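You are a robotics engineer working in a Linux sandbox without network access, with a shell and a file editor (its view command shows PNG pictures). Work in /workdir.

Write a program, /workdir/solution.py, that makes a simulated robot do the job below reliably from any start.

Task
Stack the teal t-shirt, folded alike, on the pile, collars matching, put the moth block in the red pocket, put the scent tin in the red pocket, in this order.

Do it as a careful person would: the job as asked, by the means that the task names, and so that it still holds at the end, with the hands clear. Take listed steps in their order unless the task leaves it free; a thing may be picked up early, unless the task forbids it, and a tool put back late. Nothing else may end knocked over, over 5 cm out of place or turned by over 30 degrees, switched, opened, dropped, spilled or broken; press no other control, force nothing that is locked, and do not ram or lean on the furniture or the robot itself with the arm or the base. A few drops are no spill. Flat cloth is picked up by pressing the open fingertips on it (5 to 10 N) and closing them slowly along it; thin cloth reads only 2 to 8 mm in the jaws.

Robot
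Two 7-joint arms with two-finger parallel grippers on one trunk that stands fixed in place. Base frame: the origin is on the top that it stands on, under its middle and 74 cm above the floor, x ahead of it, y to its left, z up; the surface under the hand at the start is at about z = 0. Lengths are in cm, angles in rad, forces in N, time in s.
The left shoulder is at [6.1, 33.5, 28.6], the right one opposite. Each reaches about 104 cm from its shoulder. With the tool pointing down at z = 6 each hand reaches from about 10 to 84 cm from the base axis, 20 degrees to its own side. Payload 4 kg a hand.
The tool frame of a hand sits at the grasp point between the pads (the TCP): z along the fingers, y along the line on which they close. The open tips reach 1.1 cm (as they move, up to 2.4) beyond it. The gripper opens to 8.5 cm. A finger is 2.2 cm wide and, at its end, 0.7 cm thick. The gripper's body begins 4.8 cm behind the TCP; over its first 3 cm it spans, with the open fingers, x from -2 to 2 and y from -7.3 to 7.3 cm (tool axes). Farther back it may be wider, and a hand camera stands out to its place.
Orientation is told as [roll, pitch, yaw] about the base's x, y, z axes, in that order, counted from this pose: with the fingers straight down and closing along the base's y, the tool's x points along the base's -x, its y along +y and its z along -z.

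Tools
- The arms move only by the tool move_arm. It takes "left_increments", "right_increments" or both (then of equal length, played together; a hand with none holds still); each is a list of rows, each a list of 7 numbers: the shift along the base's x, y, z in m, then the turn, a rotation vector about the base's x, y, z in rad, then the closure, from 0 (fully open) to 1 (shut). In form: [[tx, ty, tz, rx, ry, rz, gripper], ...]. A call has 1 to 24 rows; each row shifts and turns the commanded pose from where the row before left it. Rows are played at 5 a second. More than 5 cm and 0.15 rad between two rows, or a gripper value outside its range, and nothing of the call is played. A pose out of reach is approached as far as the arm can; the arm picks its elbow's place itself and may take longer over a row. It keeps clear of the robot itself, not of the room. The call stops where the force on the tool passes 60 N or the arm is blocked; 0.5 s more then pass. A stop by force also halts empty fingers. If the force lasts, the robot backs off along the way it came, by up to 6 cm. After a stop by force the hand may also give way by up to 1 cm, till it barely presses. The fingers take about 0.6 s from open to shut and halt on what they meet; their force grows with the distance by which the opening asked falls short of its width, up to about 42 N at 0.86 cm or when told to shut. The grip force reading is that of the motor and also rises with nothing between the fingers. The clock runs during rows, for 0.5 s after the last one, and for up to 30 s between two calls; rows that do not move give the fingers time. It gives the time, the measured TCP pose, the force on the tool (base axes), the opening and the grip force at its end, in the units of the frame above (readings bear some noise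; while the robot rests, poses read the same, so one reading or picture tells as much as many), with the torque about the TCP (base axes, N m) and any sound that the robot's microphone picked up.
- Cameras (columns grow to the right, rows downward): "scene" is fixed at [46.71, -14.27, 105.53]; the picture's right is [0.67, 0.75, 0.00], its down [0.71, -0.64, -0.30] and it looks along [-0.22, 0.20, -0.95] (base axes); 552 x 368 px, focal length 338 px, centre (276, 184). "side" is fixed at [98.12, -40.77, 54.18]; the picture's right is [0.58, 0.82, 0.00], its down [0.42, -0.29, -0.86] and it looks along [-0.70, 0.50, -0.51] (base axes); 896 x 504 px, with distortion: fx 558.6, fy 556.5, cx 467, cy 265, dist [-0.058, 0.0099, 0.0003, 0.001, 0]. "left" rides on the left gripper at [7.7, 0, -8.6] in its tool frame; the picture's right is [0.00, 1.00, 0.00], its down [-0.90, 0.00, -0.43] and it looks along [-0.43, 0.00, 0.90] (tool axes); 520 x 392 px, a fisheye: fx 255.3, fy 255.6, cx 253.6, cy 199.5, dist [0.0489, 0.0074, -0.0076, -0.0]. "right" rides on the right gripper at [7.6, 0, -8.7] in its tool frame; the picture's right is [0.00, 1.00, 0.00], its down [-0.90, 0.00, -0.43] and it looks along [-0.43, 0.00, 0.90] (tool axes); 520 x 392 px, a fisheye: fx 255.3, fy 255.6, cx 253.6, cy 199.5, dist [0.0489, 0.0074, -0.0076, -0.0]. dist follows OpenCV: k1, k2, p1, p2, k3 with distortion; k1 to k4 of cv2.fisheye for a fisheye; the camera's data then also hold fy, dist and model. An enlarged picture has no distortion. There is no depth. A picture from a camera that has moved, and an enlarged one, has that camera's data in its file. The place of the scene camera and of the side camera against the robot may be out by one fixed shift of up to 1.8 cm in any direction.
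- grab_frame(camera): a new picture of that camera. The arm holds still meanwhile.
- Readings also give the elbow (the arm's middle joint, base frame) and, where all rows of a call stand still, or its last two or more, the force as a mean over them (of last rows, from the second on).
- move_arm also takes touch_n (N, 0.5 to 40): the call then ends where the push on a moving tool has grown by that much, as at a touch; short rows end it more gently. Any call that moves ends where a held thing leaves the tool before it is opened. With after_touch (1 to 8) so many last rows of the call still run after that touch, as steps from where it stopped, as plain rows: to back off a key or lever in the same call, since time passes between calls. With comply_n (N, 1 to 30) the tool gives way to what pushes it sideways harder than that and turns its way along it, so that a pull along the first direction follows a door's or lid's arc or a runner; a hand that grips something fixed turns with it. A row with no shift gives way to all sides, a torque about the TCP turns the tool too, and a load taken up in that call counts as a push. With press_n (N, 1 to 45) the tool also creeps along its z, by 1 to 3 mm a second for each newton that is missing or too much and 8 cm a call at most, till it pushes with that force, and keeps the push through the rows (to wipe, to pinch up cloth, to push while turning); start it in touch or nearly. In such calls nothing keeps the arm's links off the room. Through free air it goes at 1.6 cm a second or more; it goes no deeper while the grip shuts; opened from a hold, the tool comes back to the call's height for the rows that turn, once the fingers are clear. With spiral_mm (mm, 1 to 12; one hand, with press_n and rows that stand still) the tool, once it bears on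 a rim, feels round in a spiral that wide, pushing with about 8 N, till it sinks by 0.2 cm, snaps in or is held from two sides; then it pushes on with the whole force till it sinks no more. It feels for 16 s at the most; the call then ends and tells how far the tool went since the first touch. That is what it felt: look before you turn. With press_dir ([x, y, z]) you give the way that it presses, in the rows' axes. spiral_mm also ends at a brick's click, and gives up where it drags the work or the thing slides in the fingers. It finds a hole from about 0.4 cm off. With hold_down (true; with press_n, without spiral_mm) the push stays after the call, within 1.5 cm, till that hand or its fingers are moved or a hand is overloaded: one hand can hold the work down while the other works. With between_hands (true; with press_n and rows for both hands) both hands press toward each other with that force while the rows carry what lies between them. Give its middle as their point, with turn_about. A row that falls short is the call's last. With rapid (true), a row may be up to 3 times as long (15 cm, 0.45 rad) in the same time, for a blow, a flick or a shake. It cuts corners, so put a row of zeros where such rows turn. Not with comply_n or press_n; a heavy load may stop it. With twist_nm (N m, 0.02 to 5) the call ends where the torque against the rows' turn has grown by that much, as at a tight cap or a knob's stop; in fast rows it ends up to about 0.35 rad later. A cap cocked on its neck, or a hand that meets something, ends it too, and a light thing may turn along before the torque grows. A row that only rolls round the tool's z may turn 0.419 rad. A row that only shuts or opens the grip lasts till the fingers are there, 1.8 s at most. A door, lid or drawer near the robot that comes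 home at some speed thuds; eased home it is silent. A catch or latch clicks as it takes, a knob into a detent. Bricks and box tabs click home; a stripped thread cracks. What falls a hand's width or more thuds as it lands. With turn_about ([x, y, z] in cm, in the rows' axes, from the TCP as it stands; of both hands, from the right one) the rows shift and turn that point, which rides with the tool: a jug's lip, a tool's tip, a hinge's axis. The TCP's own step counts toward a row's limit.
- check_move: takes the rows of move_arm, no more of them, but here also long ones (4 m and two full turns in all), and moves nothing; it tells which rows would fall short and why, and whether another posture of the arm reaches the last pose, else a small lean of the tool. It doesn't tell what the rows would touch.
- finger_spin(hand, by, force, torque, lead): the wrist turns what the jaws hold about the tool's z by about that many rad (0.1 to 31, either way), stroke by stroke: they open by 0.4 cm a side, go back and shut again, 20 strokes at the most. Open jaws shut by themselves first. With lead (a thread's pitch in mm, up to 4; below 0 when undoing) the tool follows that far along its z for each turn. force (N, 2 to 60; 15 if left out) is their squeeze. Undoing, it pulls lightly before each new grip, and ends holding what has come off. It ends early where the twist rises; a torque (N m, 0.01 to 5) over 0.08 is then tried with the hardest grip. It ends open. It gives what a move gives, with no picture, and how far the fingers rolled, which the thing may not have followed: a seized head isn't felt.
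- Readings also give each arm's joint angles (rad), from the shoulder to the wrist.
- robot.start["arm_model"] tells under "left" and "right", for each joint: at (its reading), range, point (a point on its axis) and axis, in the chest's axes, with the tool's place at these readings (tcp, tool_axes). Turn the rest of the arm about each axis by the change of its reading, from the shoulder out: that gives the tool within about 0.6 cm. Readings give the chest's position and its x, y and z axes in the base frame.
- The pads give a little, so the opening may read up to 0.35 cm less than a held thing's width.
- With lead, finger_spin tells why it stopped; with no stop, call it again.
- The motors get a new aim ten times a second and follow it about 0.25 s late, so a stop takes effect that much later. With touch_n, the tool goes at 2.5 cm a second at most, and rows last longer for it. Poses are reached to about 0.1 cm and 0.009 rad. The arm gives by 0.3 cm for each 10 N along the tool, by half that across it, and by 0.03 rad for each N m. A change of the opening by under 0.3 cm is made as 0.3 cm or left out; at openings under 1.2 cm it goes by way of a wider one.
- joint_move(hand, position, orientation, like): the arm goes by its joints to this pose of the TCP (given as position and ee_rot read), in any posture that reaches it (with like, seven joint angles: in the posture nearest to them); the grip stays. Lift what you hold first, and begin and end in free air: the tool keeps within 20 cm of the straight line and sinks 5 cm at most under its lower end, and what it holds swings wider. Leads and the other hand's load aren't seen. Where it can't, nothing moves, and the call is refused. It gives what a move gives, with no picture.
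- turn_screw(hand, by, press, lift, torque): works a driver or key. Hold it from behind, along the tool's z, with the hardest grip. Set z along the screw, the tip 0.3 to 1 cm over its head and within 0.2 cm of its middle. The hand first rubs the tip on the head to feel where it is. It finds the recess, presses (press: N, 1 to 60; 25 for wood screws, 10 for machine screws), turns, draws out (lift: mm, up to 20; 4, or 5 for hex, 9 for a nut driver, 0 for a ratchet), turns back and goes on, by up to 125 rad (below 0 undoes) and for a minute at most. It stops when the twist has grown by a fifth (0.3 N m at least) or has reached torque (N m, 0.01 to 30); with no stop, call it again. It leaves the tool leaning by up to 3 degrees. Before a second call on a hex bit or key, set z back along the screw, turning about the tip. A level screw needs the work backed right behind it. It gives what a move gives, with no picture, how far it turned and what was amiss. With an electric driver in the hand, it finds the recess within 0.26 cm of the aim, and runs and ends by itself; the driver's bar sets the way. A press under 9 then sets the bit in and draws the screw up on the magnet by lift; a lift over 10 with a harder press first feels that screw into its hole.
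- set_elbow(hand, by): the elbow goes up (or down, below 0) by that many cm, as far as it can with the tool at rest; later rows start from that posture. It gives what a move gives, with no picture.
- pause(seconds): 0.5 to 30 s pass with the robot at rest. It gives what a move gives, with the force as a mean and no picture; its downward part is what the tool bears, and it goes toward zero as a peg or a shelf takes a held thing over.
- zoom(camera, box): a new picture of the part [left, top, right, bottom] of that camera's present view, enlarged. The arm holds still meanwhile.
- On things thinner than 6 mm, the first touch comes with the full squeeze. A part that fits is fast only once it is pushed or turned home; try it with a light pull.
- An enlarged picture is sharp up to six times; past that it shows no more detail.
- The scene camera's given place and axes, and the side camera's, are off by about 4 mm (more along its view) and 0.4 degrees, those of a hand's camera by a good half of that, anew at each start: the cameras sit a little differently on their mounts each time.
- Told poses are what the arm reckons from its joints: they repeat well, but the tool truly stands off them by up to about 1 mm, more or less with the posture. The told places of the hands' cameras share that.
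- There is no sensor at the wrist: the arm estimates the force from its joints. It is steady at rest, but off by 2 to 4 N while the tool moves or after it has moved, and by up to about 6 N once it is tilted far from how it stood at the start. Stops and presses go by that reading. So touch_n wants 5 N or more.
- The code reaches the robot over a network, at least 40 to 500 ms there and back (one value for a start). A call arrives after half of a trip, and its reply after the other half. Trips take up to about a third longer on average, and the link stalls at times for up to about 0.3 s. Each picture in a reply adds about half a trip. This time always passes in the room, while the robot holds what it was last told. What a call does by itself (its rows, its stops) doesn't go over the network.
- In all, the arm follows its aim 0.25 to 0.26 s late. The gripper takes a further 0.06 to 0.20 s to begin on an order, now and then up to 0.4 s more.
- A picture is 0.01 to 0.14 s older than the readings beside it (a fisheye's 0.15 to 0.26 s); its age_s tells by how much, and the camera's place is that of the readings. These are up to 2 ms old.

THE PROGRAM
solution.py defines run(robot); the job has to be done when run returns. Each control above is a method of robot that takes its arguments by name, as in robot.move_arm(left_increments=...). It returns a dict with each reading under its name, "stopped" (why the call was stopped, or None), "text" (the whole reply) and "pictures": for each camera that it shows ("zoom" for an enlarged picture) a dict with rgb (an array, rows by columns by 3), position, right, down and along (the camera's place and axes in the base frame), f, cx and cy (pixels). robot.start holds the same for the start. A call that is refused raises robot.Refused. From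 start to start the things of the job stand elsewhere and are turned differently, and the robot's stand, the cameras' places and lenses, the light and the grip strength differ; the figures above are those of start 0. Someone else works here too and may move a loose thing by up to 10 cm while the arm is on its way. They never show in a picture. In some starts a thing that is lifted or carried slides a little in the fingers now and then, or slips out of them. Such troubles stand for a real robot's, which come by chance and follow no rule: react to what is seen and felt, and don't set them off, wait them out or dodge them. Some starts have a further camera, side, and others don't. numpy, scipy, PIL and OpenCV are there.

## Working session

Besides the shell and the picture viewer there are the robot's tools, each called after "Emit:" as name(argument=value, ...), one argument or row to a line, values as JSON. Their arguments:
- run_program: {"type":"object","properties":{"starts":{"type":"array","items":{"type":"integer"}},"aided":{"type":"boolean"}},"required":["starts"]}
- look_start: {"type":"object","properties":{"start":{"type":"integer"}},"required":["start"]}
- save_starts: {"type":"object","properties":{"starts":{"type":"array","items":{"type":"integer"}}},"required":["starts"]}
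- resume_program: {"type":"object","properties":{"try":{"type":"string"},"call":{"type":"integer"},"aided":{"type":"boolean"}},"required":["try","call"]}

Start 0 reads:
clock: 0.0
left_position: [46.66, 43.65, 31.02]
left_ee_rot: [0.0, -0.002, -0.001]
left_ft_force: [0.0, 0.0, 0.0]
left_torque: [0.0, 0.0, 0.0]
left_grip_width: 8.51
left_gripper_force: 0.0
left_joint angles: [0.239, 0.305, 0.682, 1.543, -0.194, 1.361, -2.683]
left_elbow: [18.8, 30.61, 68.59]
right_position: [37.61, -1.02, 31.39]
right_ee_rot: [0.002, 0.0, 0.0]
right_ft_force: [0.0, 0.0, 0.0]
right_torque: [0.0, 0.0, 0.0]
right_grip_width: 8.51
right_gripper_force: 0.1
right_joint angles: [0.792, 0.34, 0.009, 1.419, -0.003, 1.381, 2.356]
right_elbow: [16.19, -23.39, 68.28]
chest position: [-0.01, 0.01, 28.56]
chest axes: [[1.0, 0.0004, 0.0], [-0.0004, 1.0, 0.0], [0.0, 0.0, 1.0]]
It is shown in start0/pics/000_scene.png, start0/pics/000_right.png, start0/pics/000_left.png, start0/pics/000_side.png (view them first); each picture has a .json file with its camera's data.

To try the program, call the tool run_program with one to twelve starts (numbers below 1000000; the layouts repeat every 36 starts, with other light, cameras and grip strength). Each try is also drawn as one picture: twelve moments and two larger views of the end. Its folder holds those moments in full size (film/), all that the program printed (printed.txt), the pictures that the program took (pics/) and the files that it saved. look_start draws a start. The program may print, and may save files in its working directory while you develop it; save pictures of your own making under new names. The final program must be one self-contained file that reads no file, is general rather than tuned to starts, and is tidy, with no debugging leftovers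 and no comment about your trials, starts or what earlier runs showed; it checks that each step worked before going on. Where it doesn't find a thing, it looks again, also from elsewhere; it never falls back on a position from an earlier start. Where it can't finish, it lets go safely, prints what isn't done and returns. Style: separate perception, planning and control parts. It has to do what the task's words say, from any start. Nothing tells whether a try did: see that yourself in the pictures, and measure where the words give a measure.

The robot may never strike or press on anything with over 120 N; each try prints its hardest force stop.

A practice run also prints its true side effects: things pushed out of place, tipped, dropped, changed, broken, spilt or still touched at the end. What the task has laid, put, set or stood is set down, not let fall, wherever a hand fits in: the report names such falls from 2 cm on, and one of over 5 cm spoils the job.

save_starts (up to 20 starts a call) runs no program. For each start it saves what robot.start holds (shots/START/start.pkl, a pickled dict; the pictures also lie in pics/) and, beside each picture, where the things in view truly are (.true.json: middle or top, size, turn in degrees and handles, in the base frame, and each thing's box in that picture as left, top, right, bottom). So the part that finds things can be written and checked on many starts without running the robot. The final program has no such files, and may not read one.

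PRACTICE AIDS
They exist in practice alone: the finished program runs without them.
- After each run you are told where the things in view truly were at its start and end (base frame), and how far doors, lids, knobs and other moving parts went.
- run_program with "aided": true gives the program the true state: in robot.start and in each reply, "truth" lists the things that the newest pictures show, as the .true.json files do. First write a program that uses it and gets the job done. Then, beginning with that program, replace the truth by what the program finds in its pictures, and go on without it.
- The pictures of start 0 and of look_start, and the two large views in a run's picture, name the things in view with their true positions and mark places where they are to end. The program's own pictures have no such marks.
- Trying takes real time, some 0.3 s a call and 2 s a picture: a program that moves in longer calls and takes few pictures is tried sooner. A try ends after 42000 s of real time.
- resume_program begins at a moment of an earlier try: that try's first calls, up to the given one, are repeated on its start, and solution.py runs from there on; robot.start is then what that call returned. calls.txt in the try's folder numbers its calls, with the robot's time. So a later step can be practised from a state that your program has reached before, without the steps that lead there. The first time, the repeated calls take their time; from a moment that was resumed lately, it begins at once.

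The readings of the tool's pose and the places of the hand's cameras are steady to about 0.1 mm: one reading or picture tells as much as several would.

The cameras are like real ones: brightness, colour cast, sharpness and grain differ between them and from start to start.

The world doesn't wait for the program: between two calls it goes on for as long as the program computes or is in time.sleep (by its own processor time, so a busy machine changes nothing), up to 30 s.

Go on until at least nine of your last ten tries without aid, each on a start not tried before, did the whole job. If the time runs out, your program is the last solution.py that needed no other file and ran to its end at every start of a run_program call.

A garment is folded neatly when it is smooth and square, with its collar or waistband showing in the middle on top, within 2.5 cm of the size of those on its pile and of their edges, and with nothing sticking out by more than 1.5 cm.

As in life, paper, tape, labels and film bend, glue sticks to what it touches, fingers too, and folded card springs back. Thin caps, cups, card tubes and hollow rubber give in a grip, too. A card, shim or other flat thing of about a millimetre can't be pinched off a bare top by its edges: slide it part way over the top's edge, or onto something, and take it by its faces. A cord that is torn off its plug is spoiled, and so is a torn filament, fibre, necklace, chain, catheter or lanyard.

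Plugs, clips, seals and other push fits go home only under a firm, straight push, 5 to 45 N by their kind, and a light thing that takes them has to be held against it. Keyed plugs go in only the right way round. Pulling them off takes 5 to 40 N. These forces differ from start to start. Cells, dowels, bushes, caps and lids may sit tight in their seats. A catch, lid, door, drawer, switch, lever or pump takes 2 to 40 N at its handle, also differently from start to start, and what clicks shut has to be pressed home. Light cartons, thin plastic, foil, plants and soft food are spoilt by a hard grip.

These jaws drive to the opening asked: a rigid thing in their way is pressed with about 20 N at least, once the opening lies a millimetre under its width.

```bash
cd /workdir; ls -laR . | head -50; cat start0/pics/*.json; nproc; free -g; python3 -V; pip list 2>/dev/null
```

```text
.:
total 16
drwxr-xr-x  4 agent agent 4096 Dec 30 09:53 .
drwxr-xr-x 22 root  root  4096 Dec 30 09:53 ..
drwxr-xr-x  2 agent agent 4096 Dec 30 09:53 pics
drwxr-xr-x  3 agent agent 4096 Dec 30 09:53 start0

./pics:
total 8
drwxr-xr-x 2 agent agent 4096 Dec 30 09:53 .
drwxr-xr-x 4 agent agent 4096 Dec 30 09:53 ..

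./start0:
total 12
drwxr-xr-x 3 agent agent 4096 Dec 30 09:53 .
drwxr-xr-x 4 agent agent 4096 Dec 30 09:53 ..
drwxr-xr-x 2 agent agent 4096 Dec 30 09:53 pics

./start0/pics:
total 1536
drwxr-xr-x 2 agent agent   4096 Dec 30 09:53 .
drwxr-xr-x 3 agent agent   4096 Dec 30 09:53 ..
-rw-r--r-- 1 agent agent    265 Jan  1  1970 000_left.json
-rw-r--r-- 1 agent agent 250837 Jan  1  1970 000_left.png
-rw-r--r-- 1 agent agent    264 Jan  1  1970 000_right.json
-rw-r--r-- 1 agent agent 268358 Jan  1  1970 000_right.png
-rw-r--r-- 1 agent agent    195 Jan  1  1970 000_scene.json
-rw-r--r-- 1 agent agent 335369 Jan  1  1970 000_scene.png
-rw-r--r-- 1 agent agent    270 Jan  1  1970 000_side.json
-rw-r--r-- 1 agent agent 684156 Jan  1  1970 000_side.png
{"position": [38.91, 43.64, 39.72], "right": [0.0008, 1.0, 0.0018], "down": [0.9022, -0.0015, 0.4314], "along": [0.4314, 0.0012, -0.9022], "f": 255.3, "cx": 253.6, "cy": 199.5, "fy": 255.6, "dist": [0.0489, 0.0074, -0.0076, -0.0], "model": "fisheye", "age_s": 0.26}{"position": [30.02, -1.11, 40.09], "right": [0.0011, 1.0, 0.0022], "down": [0.9026, -0.002, 0.4305], "along": [0.4305, 0.0016, -0.9026], "f": 255.3, "cx": 253.6, "cy": 199.5, "fy": 255.6, "dist": [0.0489, 0.0074, -0.0076, -0.0], "model": "fisheye", "age_s": 0.22}{"position": [46.71, -14.27, 105.53], "right": [0.6666, 0.7454, 0.0], "down": [0.7115, -0.6363, -0.298], "along": [-0.2221, 0.1986, -0.9546], "f": 338.1, "cx": 276.0, "cy": 184.0, "age_s": 0.033}{"position": [98.12, -40.77, 54.18], "right": [0.5776, 0.8163, 0.0], "down": [0.4156, -0.2941, -0.8607], "along": [-0.7026, 0.4971, -0.5091], "f": 558.6, "cx": 467.0, "cy": 265.0, "fy": 556.5, "dist": [-0.058, 0.0099, 0.0003, 0.001, 0], "model": "radial", "age_s": 0.02}2
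               total        used        free      shared  buff/cache   available
Mem:               3           0           3           0           0           3
Swap:              0           0           0
Python 3.13.15
```

View /workdir/start0/pics/000_scene.png

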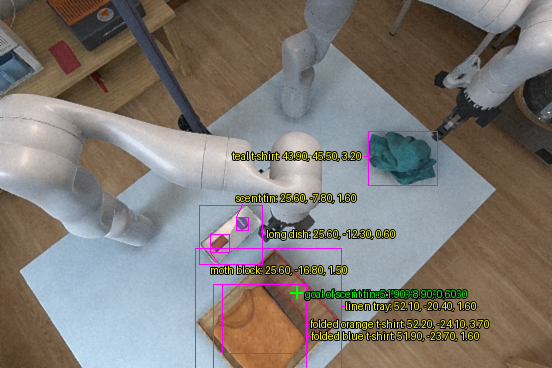

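View /workdir/start0/pics/000_side.png

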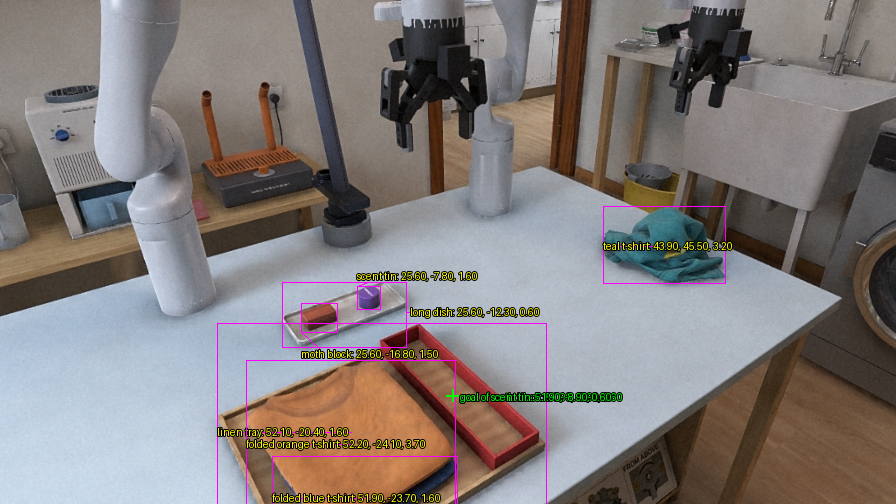

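View /workdir/start0/pics/000_right.png

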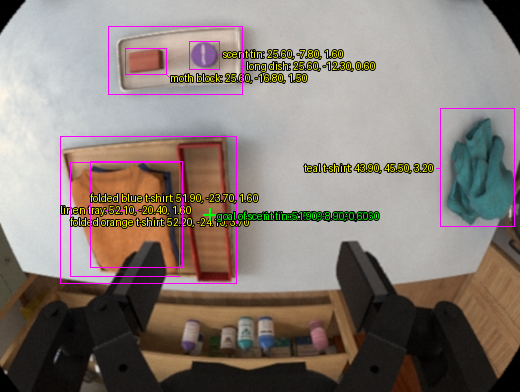

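View /workdir/start0/pics/000_left.png

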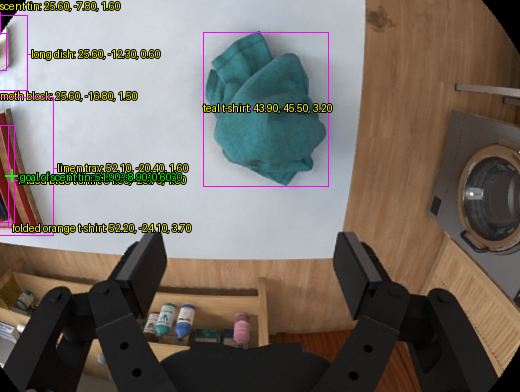

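Emit:
save_starts(
  starts=[0,1,2,3,4,5,6,7,8,9,10,11,12,13,14,15,16,17,18,19],
)

```text
shots/0: start.pkl, pics/000_scene.true.json, pics/000_right.true.json, pics/000_left.true.json, pics/000_side.true.json
shots/1: start.pkl, pics/000_scene.true.json, pics/000_right.true.json, pics/000_left.true.json, pics/000_side.true.json
shots/2: start.pkl, pics/000_scene.true.json, pics/000_right.true.json, pics/000_left.true.json, pics/000_side.true.json
shots/3: start.pkl, pics/000_scene.true.json, pics/000_right.true.json, pics/000_left.true.json, pics/000_side.true.json
shots/4: start.pkl, pics/000_scene.true.json, pics/000_right.true.json, pics/000_left.true.json, pics/000_side.true.json
shots/5: start.pkl, pics/000_scene.true.json, pics/000_right.true.json, pics/000_left.true.json, pics/000_side.true.json
shots/6: start.pkl, pics/000_scene.true.json, pics/000_right.true.json, pics/000_left.true.json, pics/000_side.true.json
shots/7: start.pkl, pics/000_scene.true.json, pics/000_right.true.json, pics/000_left.true.json, pics/000_side.true.json
shots/8: start.pkl, pics/000_scene.true.json, pics/000_right.true.json, pics/000_left.true.json, pics/000_side.true.json
shots/9: start.pkl, pics/000_scene.true.json, pics/000_right.true.json, pics/000_left.true.json, pics/000_side.true.json
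shots/10: start.pkl, pics/000_scene.true.json, pics/000_right.true.json, pics/000_left.true.json, pics/000_side.true.json
shots/11: start.pkl, pics/000_scene.true.json, pics/000_right.true.json, pics/000_left.true.json, pics/000_side.true.json
shots/12: start.pkl, pics/000_scene.true.json, pics/000_right.true.json, pics/000_left.true.json, pics/000_side.true.json
shots/13: start.pkl, pics/000_scene.true.json, pics/000_right.true.json, pics/000_left.true.json, pics/000_side.true.json
shots/14: start.pkl, pics/000_scene.true.json, pics/000_right.true.json, pics/000_left.true.json, pics/000_side.true.json
shots/15: start.pkl, pics/000_scene.true.json, pics/000_right.true.json, pics/000_left.true.json, pics/000_side.true.json
shots/16: start.pkl, pics/000_scene.true.json, pics/000_right.true.json, pics/000_left.true.json, pics/000_side.true.json
shots/17: start.pkl, pics/000_scene.true.json, pics/000_right.true.json, pics/000_left.true.json, pics/000_side.true.json
shots/18: start.pkl, pics/000_scene.true.json, pics/000_right.true.json, pics/000_left.true.json, pics/000_side.true.json
shots/19: start.pkl, pics/000_scene.true.json, pics/000_right.true.json, pics/000_left.true.json, pics/000_side.true.json
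```

```bash
cd /workdir; ls -R shots | head -40; python3 -c "
import numpy, scipy, cv2, PIL; print(numpy.__version__, scipy.__version__, cv2.__version__, PIL.__version__)"; python3 -c "import mujoco"; python3 -c "import torch"; python3 -c "import numba"; python3 -c "import matplotlib"; which gcc g++ cc clang; lscpu | head -30
```

```text
shots:
0
1
10
11
12
13
14
15
16
17
18
19
2
3
4
5
6
7
8
9

shots/0:
pics
start.pkl

shots/0/pics:
000_left.json
000_left.png
000_left.true.json
000_right.json
000_right.png
000_right.true.json
000_scene.json
000_scene.png
000_scene.true.json
000_side.json
000_side.png
000_side.true.json

2.3.5 1.16.1 4.12.0 12.3.0Traceback (most recent call last):
  File "<string>", line 1, in <module>
    import torch
ModuleNotFoundError: No module named 'torch'
Traceback (most recent call last):
  File "<string>", line 1, in <module>
    import numba
ModuleNotFoundError: No module named 'numba'
Traceback (most recent call last):
  File "<string>", line 1, in <module>
    import matplotlib
ModuleNotFoundError: No module named 'matplotlib'
which: no gcc in (/usr/local/sbin:/usr/local/bin:/usr/sbin:/usr/bin:/sbin:/bin)
which: no g++ in (/usr/local/sbin:/usr/local/bin:/usr/sbin:/usr/bin:/sbin:/bin)
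which: no cc in (/usr/local/sbin:/usr/local/bin:/usr/sbin:/usr/bin:/sbin:/bin)
which: no clang in (/usr/local/sbin:/usr/local/bin:/usr/sbin:/usr/bin:/sbin:/bin)
bash: lscpu: command not found
```

```bash
cd /workdir; mkdir -p tmp; cat > montage.py <<'E'
import sys
from PIL import Image, ImageDraw
def montage(files,out,cols=4,w=None,labels=None):
    ims=[Image.open(f).convert('RGB') if isinstance(f,str) else Image.fromarray(f) for f in files]
    if w: ims=[i.resize((w,int(i.height*w/i.width))) for i in ims]
    W=max(i.width for i in ims);H=max(i.height for i in ims)
    rows=(len(ims)+cols-1)//cols
    M=Image.new('RGB',(W*cols,H*rows))
    for k,i in enumerate(ims):
        M.paste(i,((k%cols)*W,(k//cols)*H))
        t=labels[k] if labels else (files[k] if isinstance(files[k],str) else str(k))
        d=ImageDraw.Draw(M); d.rectangle([(k%cols)*W,(k//cols)*H,(k%cols)*W+6*len(t[-40:])+4,(k//cols)*H+12],fill='black'); d.text(((k%cols)*W+2,(k//cols)*H),t[-40:],fill='yellow')
    M.save(out)
if __name__=='__main__':
    montage(sys.argv[4:],sys.argv[1],int(sys.argv[2]),int(sys.argv[3]) or None)
E
python3 montage.py tmp/m.png 4 500 $(for i in $(seq 0 19); do echo shots/$i/pics/000_scene.png; done)
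```

```text
(no output)
```

View /workdir/tmp/m.png

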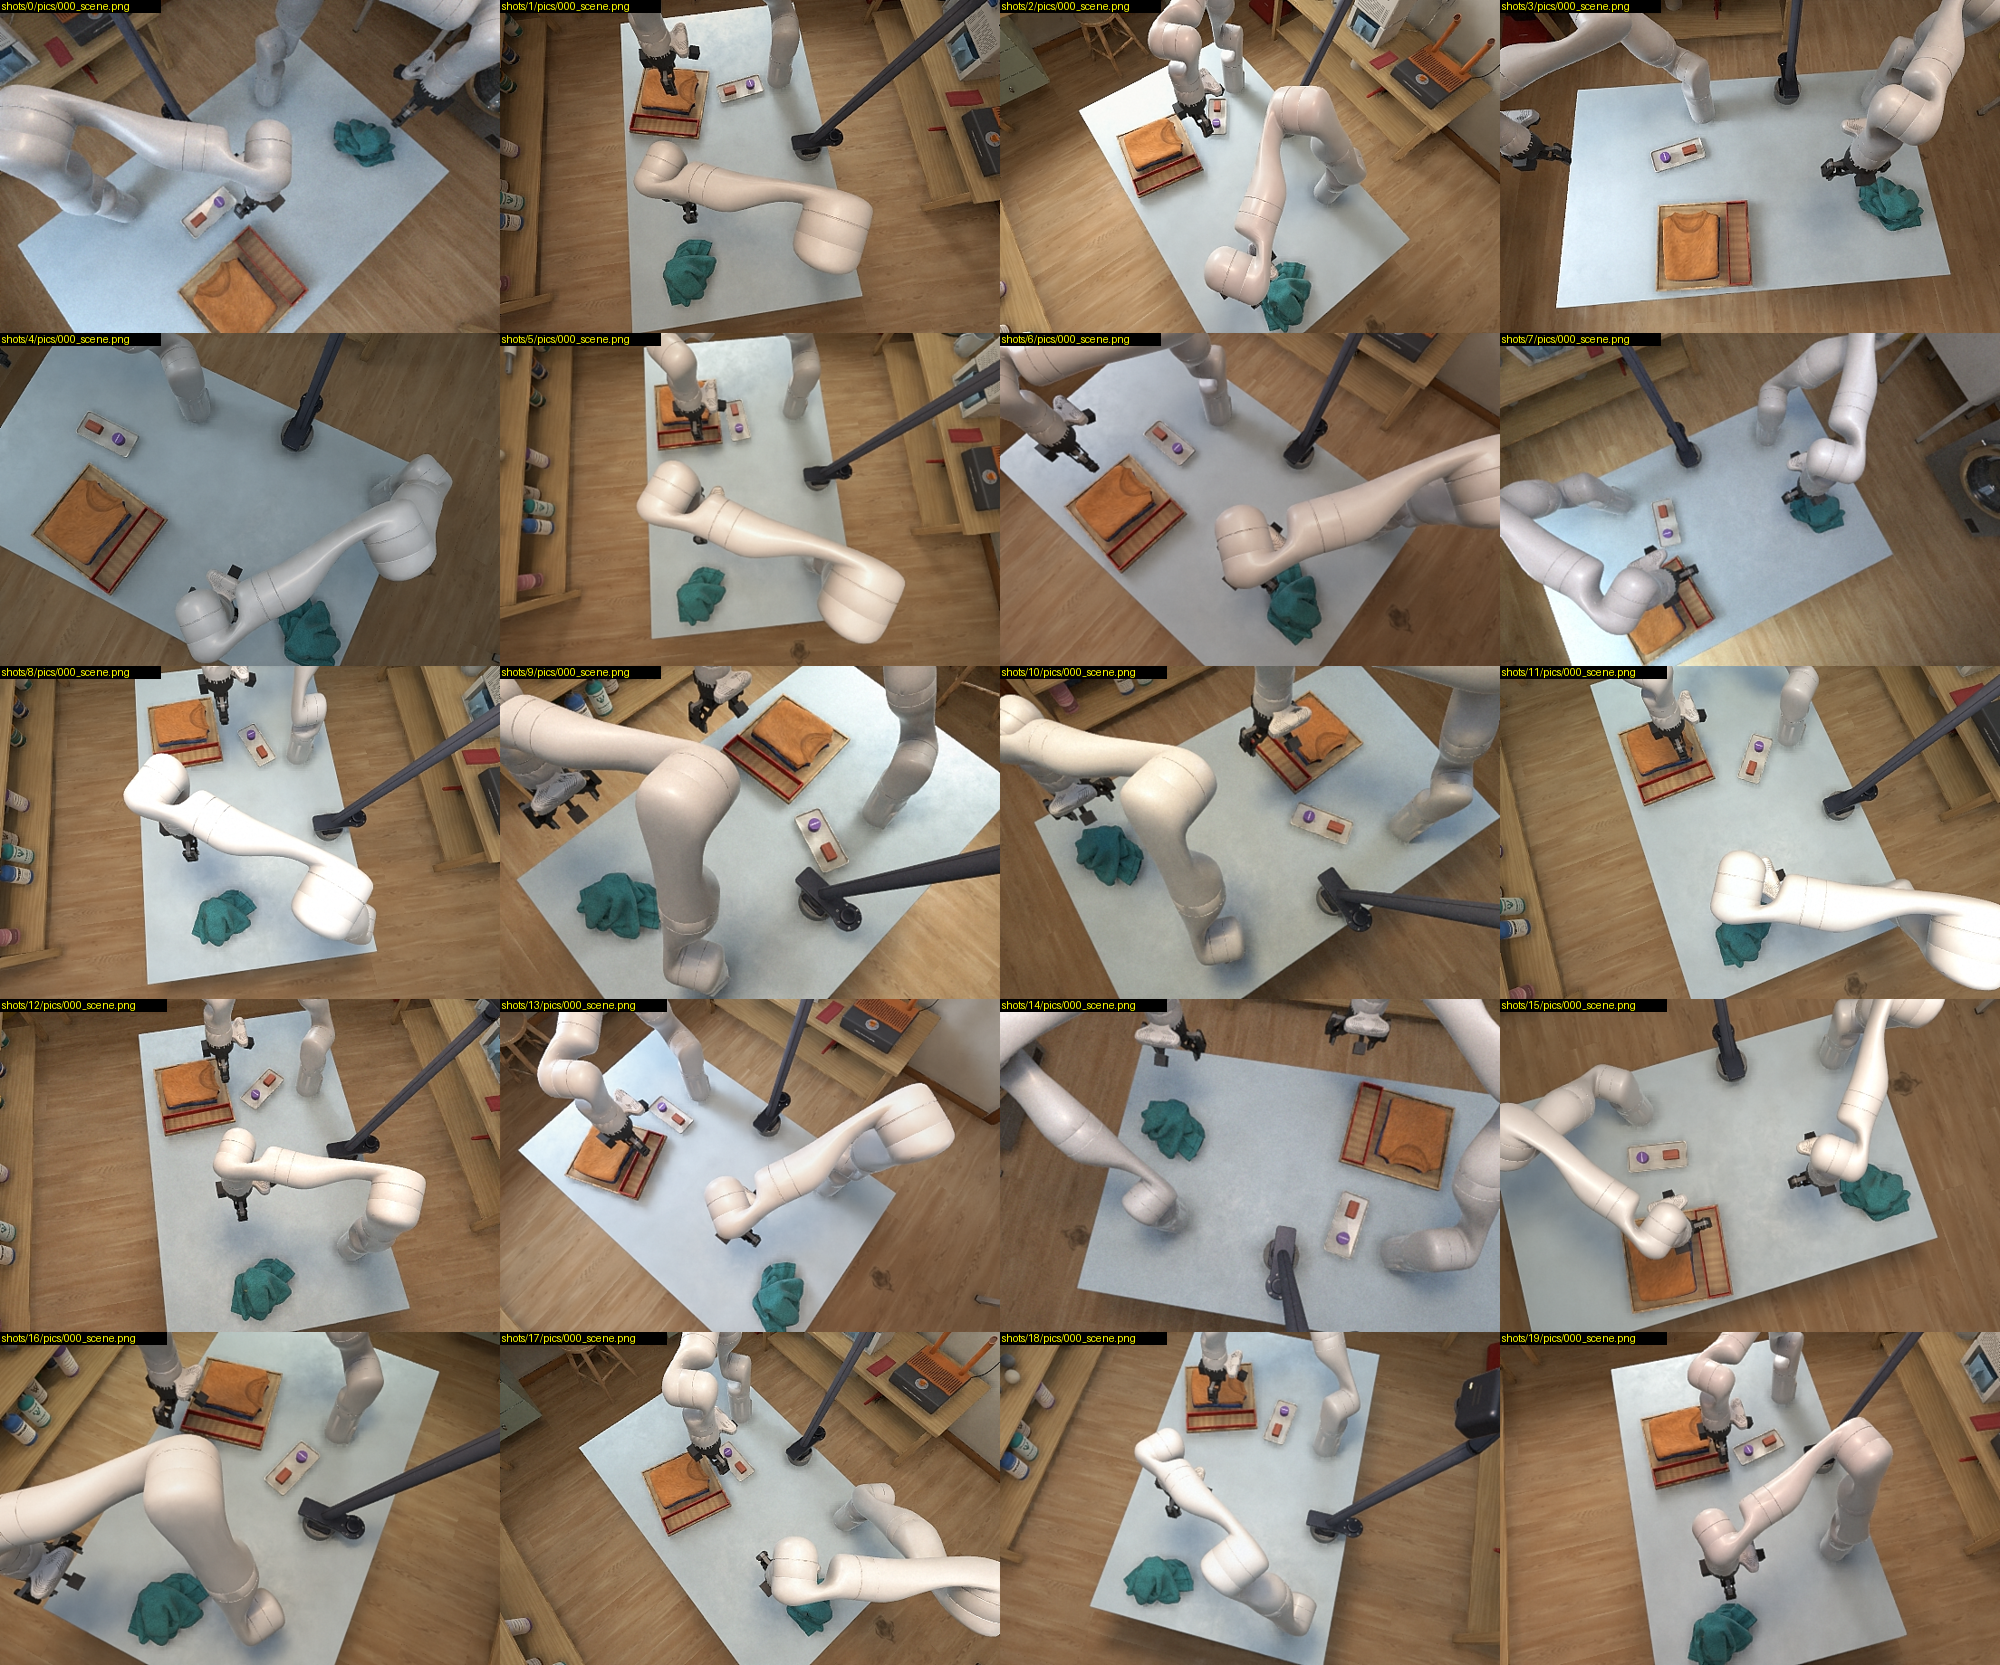

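```bash
cd /workdir; python3 -c "
import json,glob,pickle
for i in range(20):
    T={}
    for f in glob.glob(f'shots/{i}/pics/*.true.json'):
        for t in json.load(open(f))['things']: T[t['name']]=t
    s=pickle.load(open(f'shots/{i}/start.pkl','rb'))
    print(i,list(s['pictures']),s['left_position'],s['left_ee_rot'],s['right_position'],s['right_ee_rot'],s['chest position'],s['chest axes'][0])
    for n,t in T.items():
        if n.startswith('teal'): print('   ',n,t['centre'],t['top_z'],t['lies_open'],t['neck'],t['own_corners'])
        else: print('   ',n,t.get('centre',t.get('top')),t['size'],t['yaw'])
" | head -120
```

```text
0 ['scene', 'right', 'left', 'side'] [46.66, 43.65, 31.02] [0.0, -0.002, -0.001] [37.61, -1.02, 31.39] [0.002, 0.0, 0.0] [-0.01, 0.01, 28.56] [1.0, 0.0004, 0.0]
    teal t-shirt [43.9, 45.5, 3.2] 11.1 0.2 [39.1, 38.3, 0.5] [[45.9, 53.2, 0.1], [44.4, 46.1, 0.1], [32.9, 43.9, 0.1], [52.9, 48.4, 0.1]]
    moth block [25.6, -16.8, 1.5] [3.0, 5.0, 2.2] -180.0
    red pocket [51.9, -8.9, 0.6] [6.0, 26.0] 91.0
    scent tin [25.6, -7.8, 1.6] [3.6, 3.6, 2.4] -180.0
    long dish [25.6, -12.3, 0.6] [8.5, 19.0, 1.2] -180.0
    linen tray [52.1, -20.4, 1.6] [31.0, 28.0, 3.2] 91.0
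    folded orange t-shirt [52.2, -24.1, 3.7] [18.9, 22.9, 2.1] 92.0
    folded blue t-shirt [51.9, -23.7, 1.6] [18.9, 22.9, 2.1] 90.0
1 ['scene', 'right', 'left', 'side'] [42.12, 18.34, 28.22] [0.0, 0.0, 0.0] [43.18, -15.83, 36.08] [0.002, 0.0, 0.0] [0.0, -0.01, 28.57] [1.0, 0.0004, 0.0]
    teal t-shirt [50.7, 38.8, 3.2] 11.1 0.21 [51.4, 30.1, 0.5] [[47.5, 46.0, 0.1], [50.8, 39.5, 0.1], [43.1, 30.7, 0.1], [56.0, 46.6, 0.1]]
    moth block [26.9, -29.7, 1.5] [3.0, 5.0, 2.2] -80.0
    red pocket [54.7, -17.9, 0.6] [6.0, 26.0] 76.0
    scent tin [18.1, -31.2, 1.6] [3.6, 3.6, 2.4] -80.0
    folded orange t-shirt [50.9, -32.7, 3.7] [18.9, 22.9, 2.1] 76.0
    linen tray [51.8, -29.0, 1.6] [31.0, 28.0, 3.2] 76.0
    folded blue t-shirt [51.0, -31.8, 1.6] [18.9, 22.9, 2.1] 75.0
    long dish [22.5, -30.5, 0.6] [8.5, 19.0, 1.2] -80.0
2 ['scene', 'right', 'left', 'side'] [52.46, 40.84, 30.48] [0.0, 0.0, 0.0] [37.51, -2.95, 35.18] [0.0, 0.0, 0.0] [0.02, 0.0, 28.58] [1.0, 0.0, 0.0]
    teal t-shirt [43.0, 53.0, 3.2] 11.1 0.21 [39.6, 45.0, 0.5] [[43.6, 60.9, 0.1], [43.4, 53.6, 0.1], [32.5, 49.4, 0.1], [51.4, 57.4, 0.1]]
    moth block [19.2, -26.5, 1.5] [3.0, 5.0, 2.2] 145.0
    red pocket [53.9, -10.2, 0.6] [6.0, 26.0] 81.0
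    scent tin [24.4, -19.1, 1.6] [3.6, 3.6, 2.4] 145.0
    folded orange t-shirt [51.5, -25.3, 3.7] [18.9, 22.9, 2.1] 81.0
    linen tray [52.0, -21.6, 1.6] [31.0, 28.0, 3.2] 81.0
    folded blue t-shirt [51.4, -24.1, 1.6] [18.9, 22.9, 2.1] 80.0
    long dish [21.8, -22.8, 0.6] [8.5, 19.0, 1.2] 145.0
3 ['scene', 'right', 'left', 'side'] [45.57, 6.0, 37.24] [0.0, 0.0, 0.002] [33.55, -71.27, 29.72] [-0.002, -0.001, 0.0] [0.01, 0.01, 28.58] [1.0, 0.0004, 0.0]
    teal t-shirt [47.1, 30.6, 3.2] 11.1 0.21 [46.8, 22.0, 0.5] [[44.8, 38.3, 0.1], [47.3, 31.4, 0.1], [38.6, 23.6, 0.1], [53.3, 37.8, 0.1]]
    moth block [21.4, -38.2, 1.5] [3.0, 5.0, 2.2] 15.0
    red pocket [55.6, -22.8, 0.6] [6.0, 26.0] 89.0
    scent tin [23.7, -46.9, 1.6] [3.6, 3.6, 2.4] 15.0
    long dish [22.6, -42.6, 0.6] [8.5, 19.0, 1.2] 15.0
4 ['scene', 'right', 'left', 'side'] [54.32, 2.63, 28.22] [-0.001, -0.002, 0.002] [25.51, -76.32, 30.2] [-0.002, 0.0, 0.0] [-0.02, -0.0, 28.58] [1.0, 0.0004, 0.0]
    teal t-shirt [53.3, 28.7, 3.2] 11.1 0.21 [51.9, 20.1, 0.5] [[52.1, 36.6, 0.1], [53.6, 29.4, 0.1], [44.0, 22.8, 0.1], [60.5, 35.0, 0.1]]
    moth block [26.0, -59.0, 1.5] [3.0, 5.0, 2.2] 179.0
    red pocket [54.9, -30.3, 0.6] [6.0, 26.0] 81.0
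    scent tin [26.1, -50.0, 1.6] [3.6, 3.6, 2.4] 179.0
    long dish [26.1, -54.5, 0.6] [8.5, 19.0, 1.2] 179.0
5 ['scene', 'right', 'left', 'side'] [42.98, 16.23, 36.13] [0.0, 0.0, 0.0] [43.43, -15.09, 28.92] [0.002, 0.0, 0.0] [0.01, -0.01, 28.58] [1.0, 0.0004, 0.0]
    teal t-shirt [52.2, 41.8, 3.2] 11.1 0.2 [51.6, 33.1, 0.5] [[50.1, 49.5, 0.1], [52.4, 42.5, 0.1], [43.4, 35.0, 0.1], [58.6, 48.7, 0.1]]
    moth block [31.8, -34.8, 1.5] [3.0, 5.0, 2.2] -173.0
    red pocket [52.4, -23.8, 0.6] [6.0, 26.0] 91.0
    scent tin [30.6, -25.9, 1.6] [3.6, 3.6, 2.4] -173.0
    long dish [31.2, -30.3, 0.6] [8.5, 19.0, 1.2] -173.0
    linen tray [52.7, -35.3, 1.6] [31.0, 28.0, 3.2] 91.0
    folded orange t-shirt [52.8, -39.1, 3.7] [18.9, 22.9, 2.1] 92.0
    folded blue t-shirt [52.5, -38.7, 1.6] [18.9, 22.9, 2.1] 91.0
6 ['scene', 'right', 'left', 'side'] [43.9, 13.69, 33.61] [0.0, 0.0, 0.002] [49.63, -37.89, 28.78] [-0.002, -0.001, 0.002] [0.03, 0.01, 28.59] [1.0, 0.0004, 0.0]
    teal t-shirt [40.9, 29.0, 3.2] 11.1 0.21 [39.5, 20.4, 0.5] [[39.5, 36.8, 0.1], [41.1, 29.7, 0.1], [31.6, 23.0, 0.1], [47.9, 35.4, 0.1]]
    moth block [25.7, -43.4, 1.5] [3.0, 5.0, 2.2] 179.0
    red pocket [54.5, -20.9, 0.6] [6.0, 26.0] 85.0
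    scent tin [25.9, -34.4, 1.6] [3.6, 3.6, 2.4] 179.0
    folded orange t-shirt [53.2, -36.1, 3.7] [18.9, 22.9, 2.1] 85.0
    folded blue t-shirt [53.1, -35.2, 1.6] [18.9, 22.9, 2.1] 84.0
    linen tray [53.5, -32.3, 1.6] [31.0, 28.0, 3.2] 85.0
    long dish [25.8, -38.9, 0.6] [8.5, 19.0, 1.2] 179.0
7 ['scene', 'right', 'left', 'side'] [36.94, 27.39, 32.19] [0.0, 0.0, 0.0] [43.14, -15.77, 34.1] [0.0, 0.002, 0.002] [0.01, 0.01, 28.56] [1.0, 0.0, 0.0]
    teal t-shirt [43.1, 36.7, 3.2] 11.1 0.21 [40.8, 28.3, 0.5] [[42.7, 44.6, 0.1], [43.5, 37.4, 0.1], [33.2, 31.8, 0.1], [50.9, 42.2, 0.1]]
    moth block [16.7, -18.7, 1.5] [3.0, 5.0, 2.2] 79.0
    red pocket [49.2, -22.7, 0.6] [6.0, 26.0] 97.0
    scent tin [25.6, -20.4, 1.6] [3.6, 3.6, 2.4] 79.0
    folded orange t-shirt [51.2, -37.9, 3.7] [18.9, 22.9, 2.1] 98.0
    linen tray [50.7, -34.1, 1.6] [31.0, 28.0, 3.2] 97.0
    folded blue t-shirt [50.7, -37.9, 1.6] [18.9, 22.9, 2.1] 96.0
    long dish [21.2, -19.6, 0.6] [8.5, 19.0, 1.2] 79.0
8 ['scene', 'right', 'left', 'side'] [45.54, 6.5, 37.24] [0.0, -0.002, 0.002] [33.79, -31.18, 36.64] [0.001, 0.0, -0.002] [-0.01, 0.01, 28.58] [1.0, 0.0004, 0.0]
    teal t-shirt [43.7, 27.3, 3.2] 11.1 0.2 [39.2, 19.8, 0.5] [[45.4, 35.0, 0.1], [44.2, 27.8, 0.1], [32.8, 25.2, 0.1], [52.6, 30.5, 0.1]]
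    moth block [20.4, -35.4, 1.5] [3.0, 5.0, 2.2] 22.0
    red pocket [50.8, -37.4, 0.6] [6.0, 26.0] 93.0
    scent tin [23.8, -43.8, 1.6] [3.6, 3.6, 2.4] 22.0
    long dish [22.1, -39.6, 0.6] [8.5, 19.0, 1.2] 22.0
    folded orange t-shirt [51.7, -52.6, 3.7] [18.9, 22.9, 2.1] 94.0
    linen tray [51.4, -48.9, 1.6] [31.0, 28.0, 3.2] 93.0
    folded blue t-shirt [51.3, -52.4, 1.6] [18.9, 22.9, 2.1] 93.0
9 ['scene', 'right', 'left', 'side'] [44.25, 31.48, 35.57] [0.0, -0.002, -0.002] [45.37, -7.25, 29.93] [0.002, -0.002, -0.002] [0.0, 0.02, 28.58] [1.0, 0.0, 0.0]
    teal t-shirt [35.9, 39.0, 3.2] 11.1 0.21 [32.6, 31.0, 0.5] [[36.4, 46.9, 0.1], [36.3, 39.6, 0.1], [25.5, 35.3, 0.1], [44.2, 43.5, 0.1]]
    moth block [7.5, -12.6, 1.5] [3.0, 5.0, 2.2] 70.0
    red pocket [40.3, -18.4, 0.6] [6.0, 26.0] 95.0
    scent tin [15.9, -15.7, 1.6] [3.6, 3.6, 2.4] 70.0
    linen tray [41.3, -29.8, 1.6] [31.0, 28.0, 3.2] 95.0
    folded orange t-shirt [41.7, -33.6, 3.7] [18.9, 22.9, 2.1] 96.0
    folded blue t-shirt [41.3, -33.5, 1.6] [18.9, 22.9, 2.1] 95.0
10 ['scene', 'right', 'left', 'side'] [48.79, 43.01, 29.47] [0.0, -0.002, -0.002] [37.64, 0.35, 35.48] [0.0, -0.002, -0.002] [-0.0, 0.0, 28.6] [1.0, 0.0, 0.0]
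    teal t-shirt [48.8, 49.9, 3.2] 11.1 0.21 [43.9, 42.7, 0.5] [[50.9, 57.6, 0.1], [49.3, 50.4, 0.1], [37.8, 48.4, 0.1], [57.8, 52.6, 0.1]]
    moth block [17.5, -14.0, 1.5] [3.0, 5.0, 2.2] 125.0
    red pocket [48.3, -12.7, 0.6] [6.0, 26.0] 96.0
    scent tin [24.9, -8.9, 1.6] [3.6, 3.6, 2.4] 125.0
    long dish [21.2, -11.4, 0.6] [8.5, 19.0, 1.2] 125.0
    linen tray [49.5, -24.1, 1.6] [31.0, 28.0, 3.2] 96.0
    folded orange t-shirt [49.9, -27.9, 3.7] [18.9, 22.9, 2.1] 96.0
11 ['scene', 'right', 'left', 'side'] [42.8, 16.86, 35.55] [0.0, 0.0, 0.002] [45.19, -30.26, 26.47] [0.0, -0.002, 0.0] [-0.0, 0.01, 28.58] [1.0, 0.0004, 0.0]
    teal t-shirt [48.3, 28.5, 3.2] 11.1 0.2 [46.8, 20.0, 0.5] [[47.3, 36.4, 0.1], [48.6, 29.2, 0.1], [38.9, 22.8, 0.1], [55.6, 34.6, 0.1]]
    moth block [24.3, -25.2, 1.5] [3.0, 5.0, 2.2] -39.0
    red pocket [52.2, -30.2, 0.6] [6.0, 26.0] 92.0
    scent tin [18.6, -32.2, 1.6] [3.6, 3.6, 2.4] -39.0
    folded orange t-shirt [52.7, -45.4, 3.7] [18.9, 22.9, 2.1] 92.0
    linen tray [52.6, -41.7, 1.6] [31.0, 28.0, 3.2] 92.0
    folded blue t-shirt [52.3, -45.1, 1.6] [18.9, 22.9, 2.1] 91.0
    long dish [21.4, -28.7, 0.6] [8.5, 19.0, 1.2] -39.0
12 ['scene', 'right', 'left', 'side'] [41.93, 18.99, 35.13] [0.0, 0.0, 0.0] [39.85, -23.0, 36.22] [0.0, -0.002, 0.0] [-0.0, 0.01, 28.58] [1.0, 0.0004, 0.0]
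    teal t-shirt [39.1, 41.1, 3.2] 11.1 0.21 [35.4, 33.2, 0.5] [[40.1, 48.9, 0.1], [39.6, 41.7, 0.1], [28.5, 38.0, 0.1], [47.7, 45.1, 0.1]]
    moth block [20.5, -38.0, 1.5] [3.0, 5.0, 2.2] 130.0
    red pocket [51.3, -25.7, 0.6] [6.0, 26.0] 93.0
    scent tin [27.4, -32.2, 1.6] [3.6, 3.6, 2.4] 130.0
    folded orange t-shirt [52.1, -40.9, 3.7] [18.9, 22.9, 2.1] 94.0
    linen tray [51.9, -37.2, 1.6] [31.0, 28.0, 3.2] 93.0
    folded blue t-shirt [51.7, -40.7, 1.6] [18.9, 22.9, 2.1] 92.0
    long dish [24.0, -35.1, 0.6] [8.5, 19.0, 1.2] 130.0
13 ['scene', 'right', 'left', 'side'] [41.68, 19.46, 28.97] [0.0, -0.002, 0.0] [42.0, -18.55, 31.88] [0.0, 0.002, 0.002] [-0.01, -0.01, 28.57] [1.0, 0.0004, 0.0]
    teal t-shirt [49.3, 42.5, 3.2] 11.1 0.21 [45.0, 34.9, 0.5] [[50.9, 50.3, 0.1], [49.8, 43.1, 0.1], [38.5, 40.2, 0.1], [58.1, 45.9, 0.1]]
    moth block [21.3, -30.2, 1.5] [3.0, 5.0, 2.2] 1.0
    red pocket [44.1, -27.8, 0.6] [6.0, 26.0] 110.0
    scent tin [21.5, -39.2, 1.6] [3.6, 3.6, 2.4] 1.0
    linen tray [48.1, -38.6, 1.6] [31.0, 28.0, 3.2] 110.0
    folded orange t-shirt [49.5, -42.1, 3.7] [18.9, 22.9, 2.1] 111.0
    folded blue t-shirt [49.1, -41.7, 1.6] [18.9, 22.9, 2.1] 110.0
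    long dish [21.4, -34.7, 0.6] [8.5, 19.0, 1.2] 1.0
14 ['scene', 'right', 'left', 'side'] [42.69, 33.58, 30.6] [0.0, -0.002, 0.0] [53.72, -8.34, 28.44] [0.001, 0.0, 0.0] [0.0, -0.01, 28.58] [1.0, 0.0004, 0.0]
    teal t-shirt [33.6, 39.1, 3.2] 11.1 0.21 [33.3, 30.5, 0.5] [[31.2, 46.7, 0.1], [33.7, 39.9, 0.1], [25.1, 32.0, 0.1], [39.7, 46.3, 0.1]]
```

```bash
cd /workdir; python3 montage.py tmp/m.png 4 500 $(for i in $(seq 0 19); do echo shots/$i/pics/000_left.png; done)
```

```text
(no output)
```

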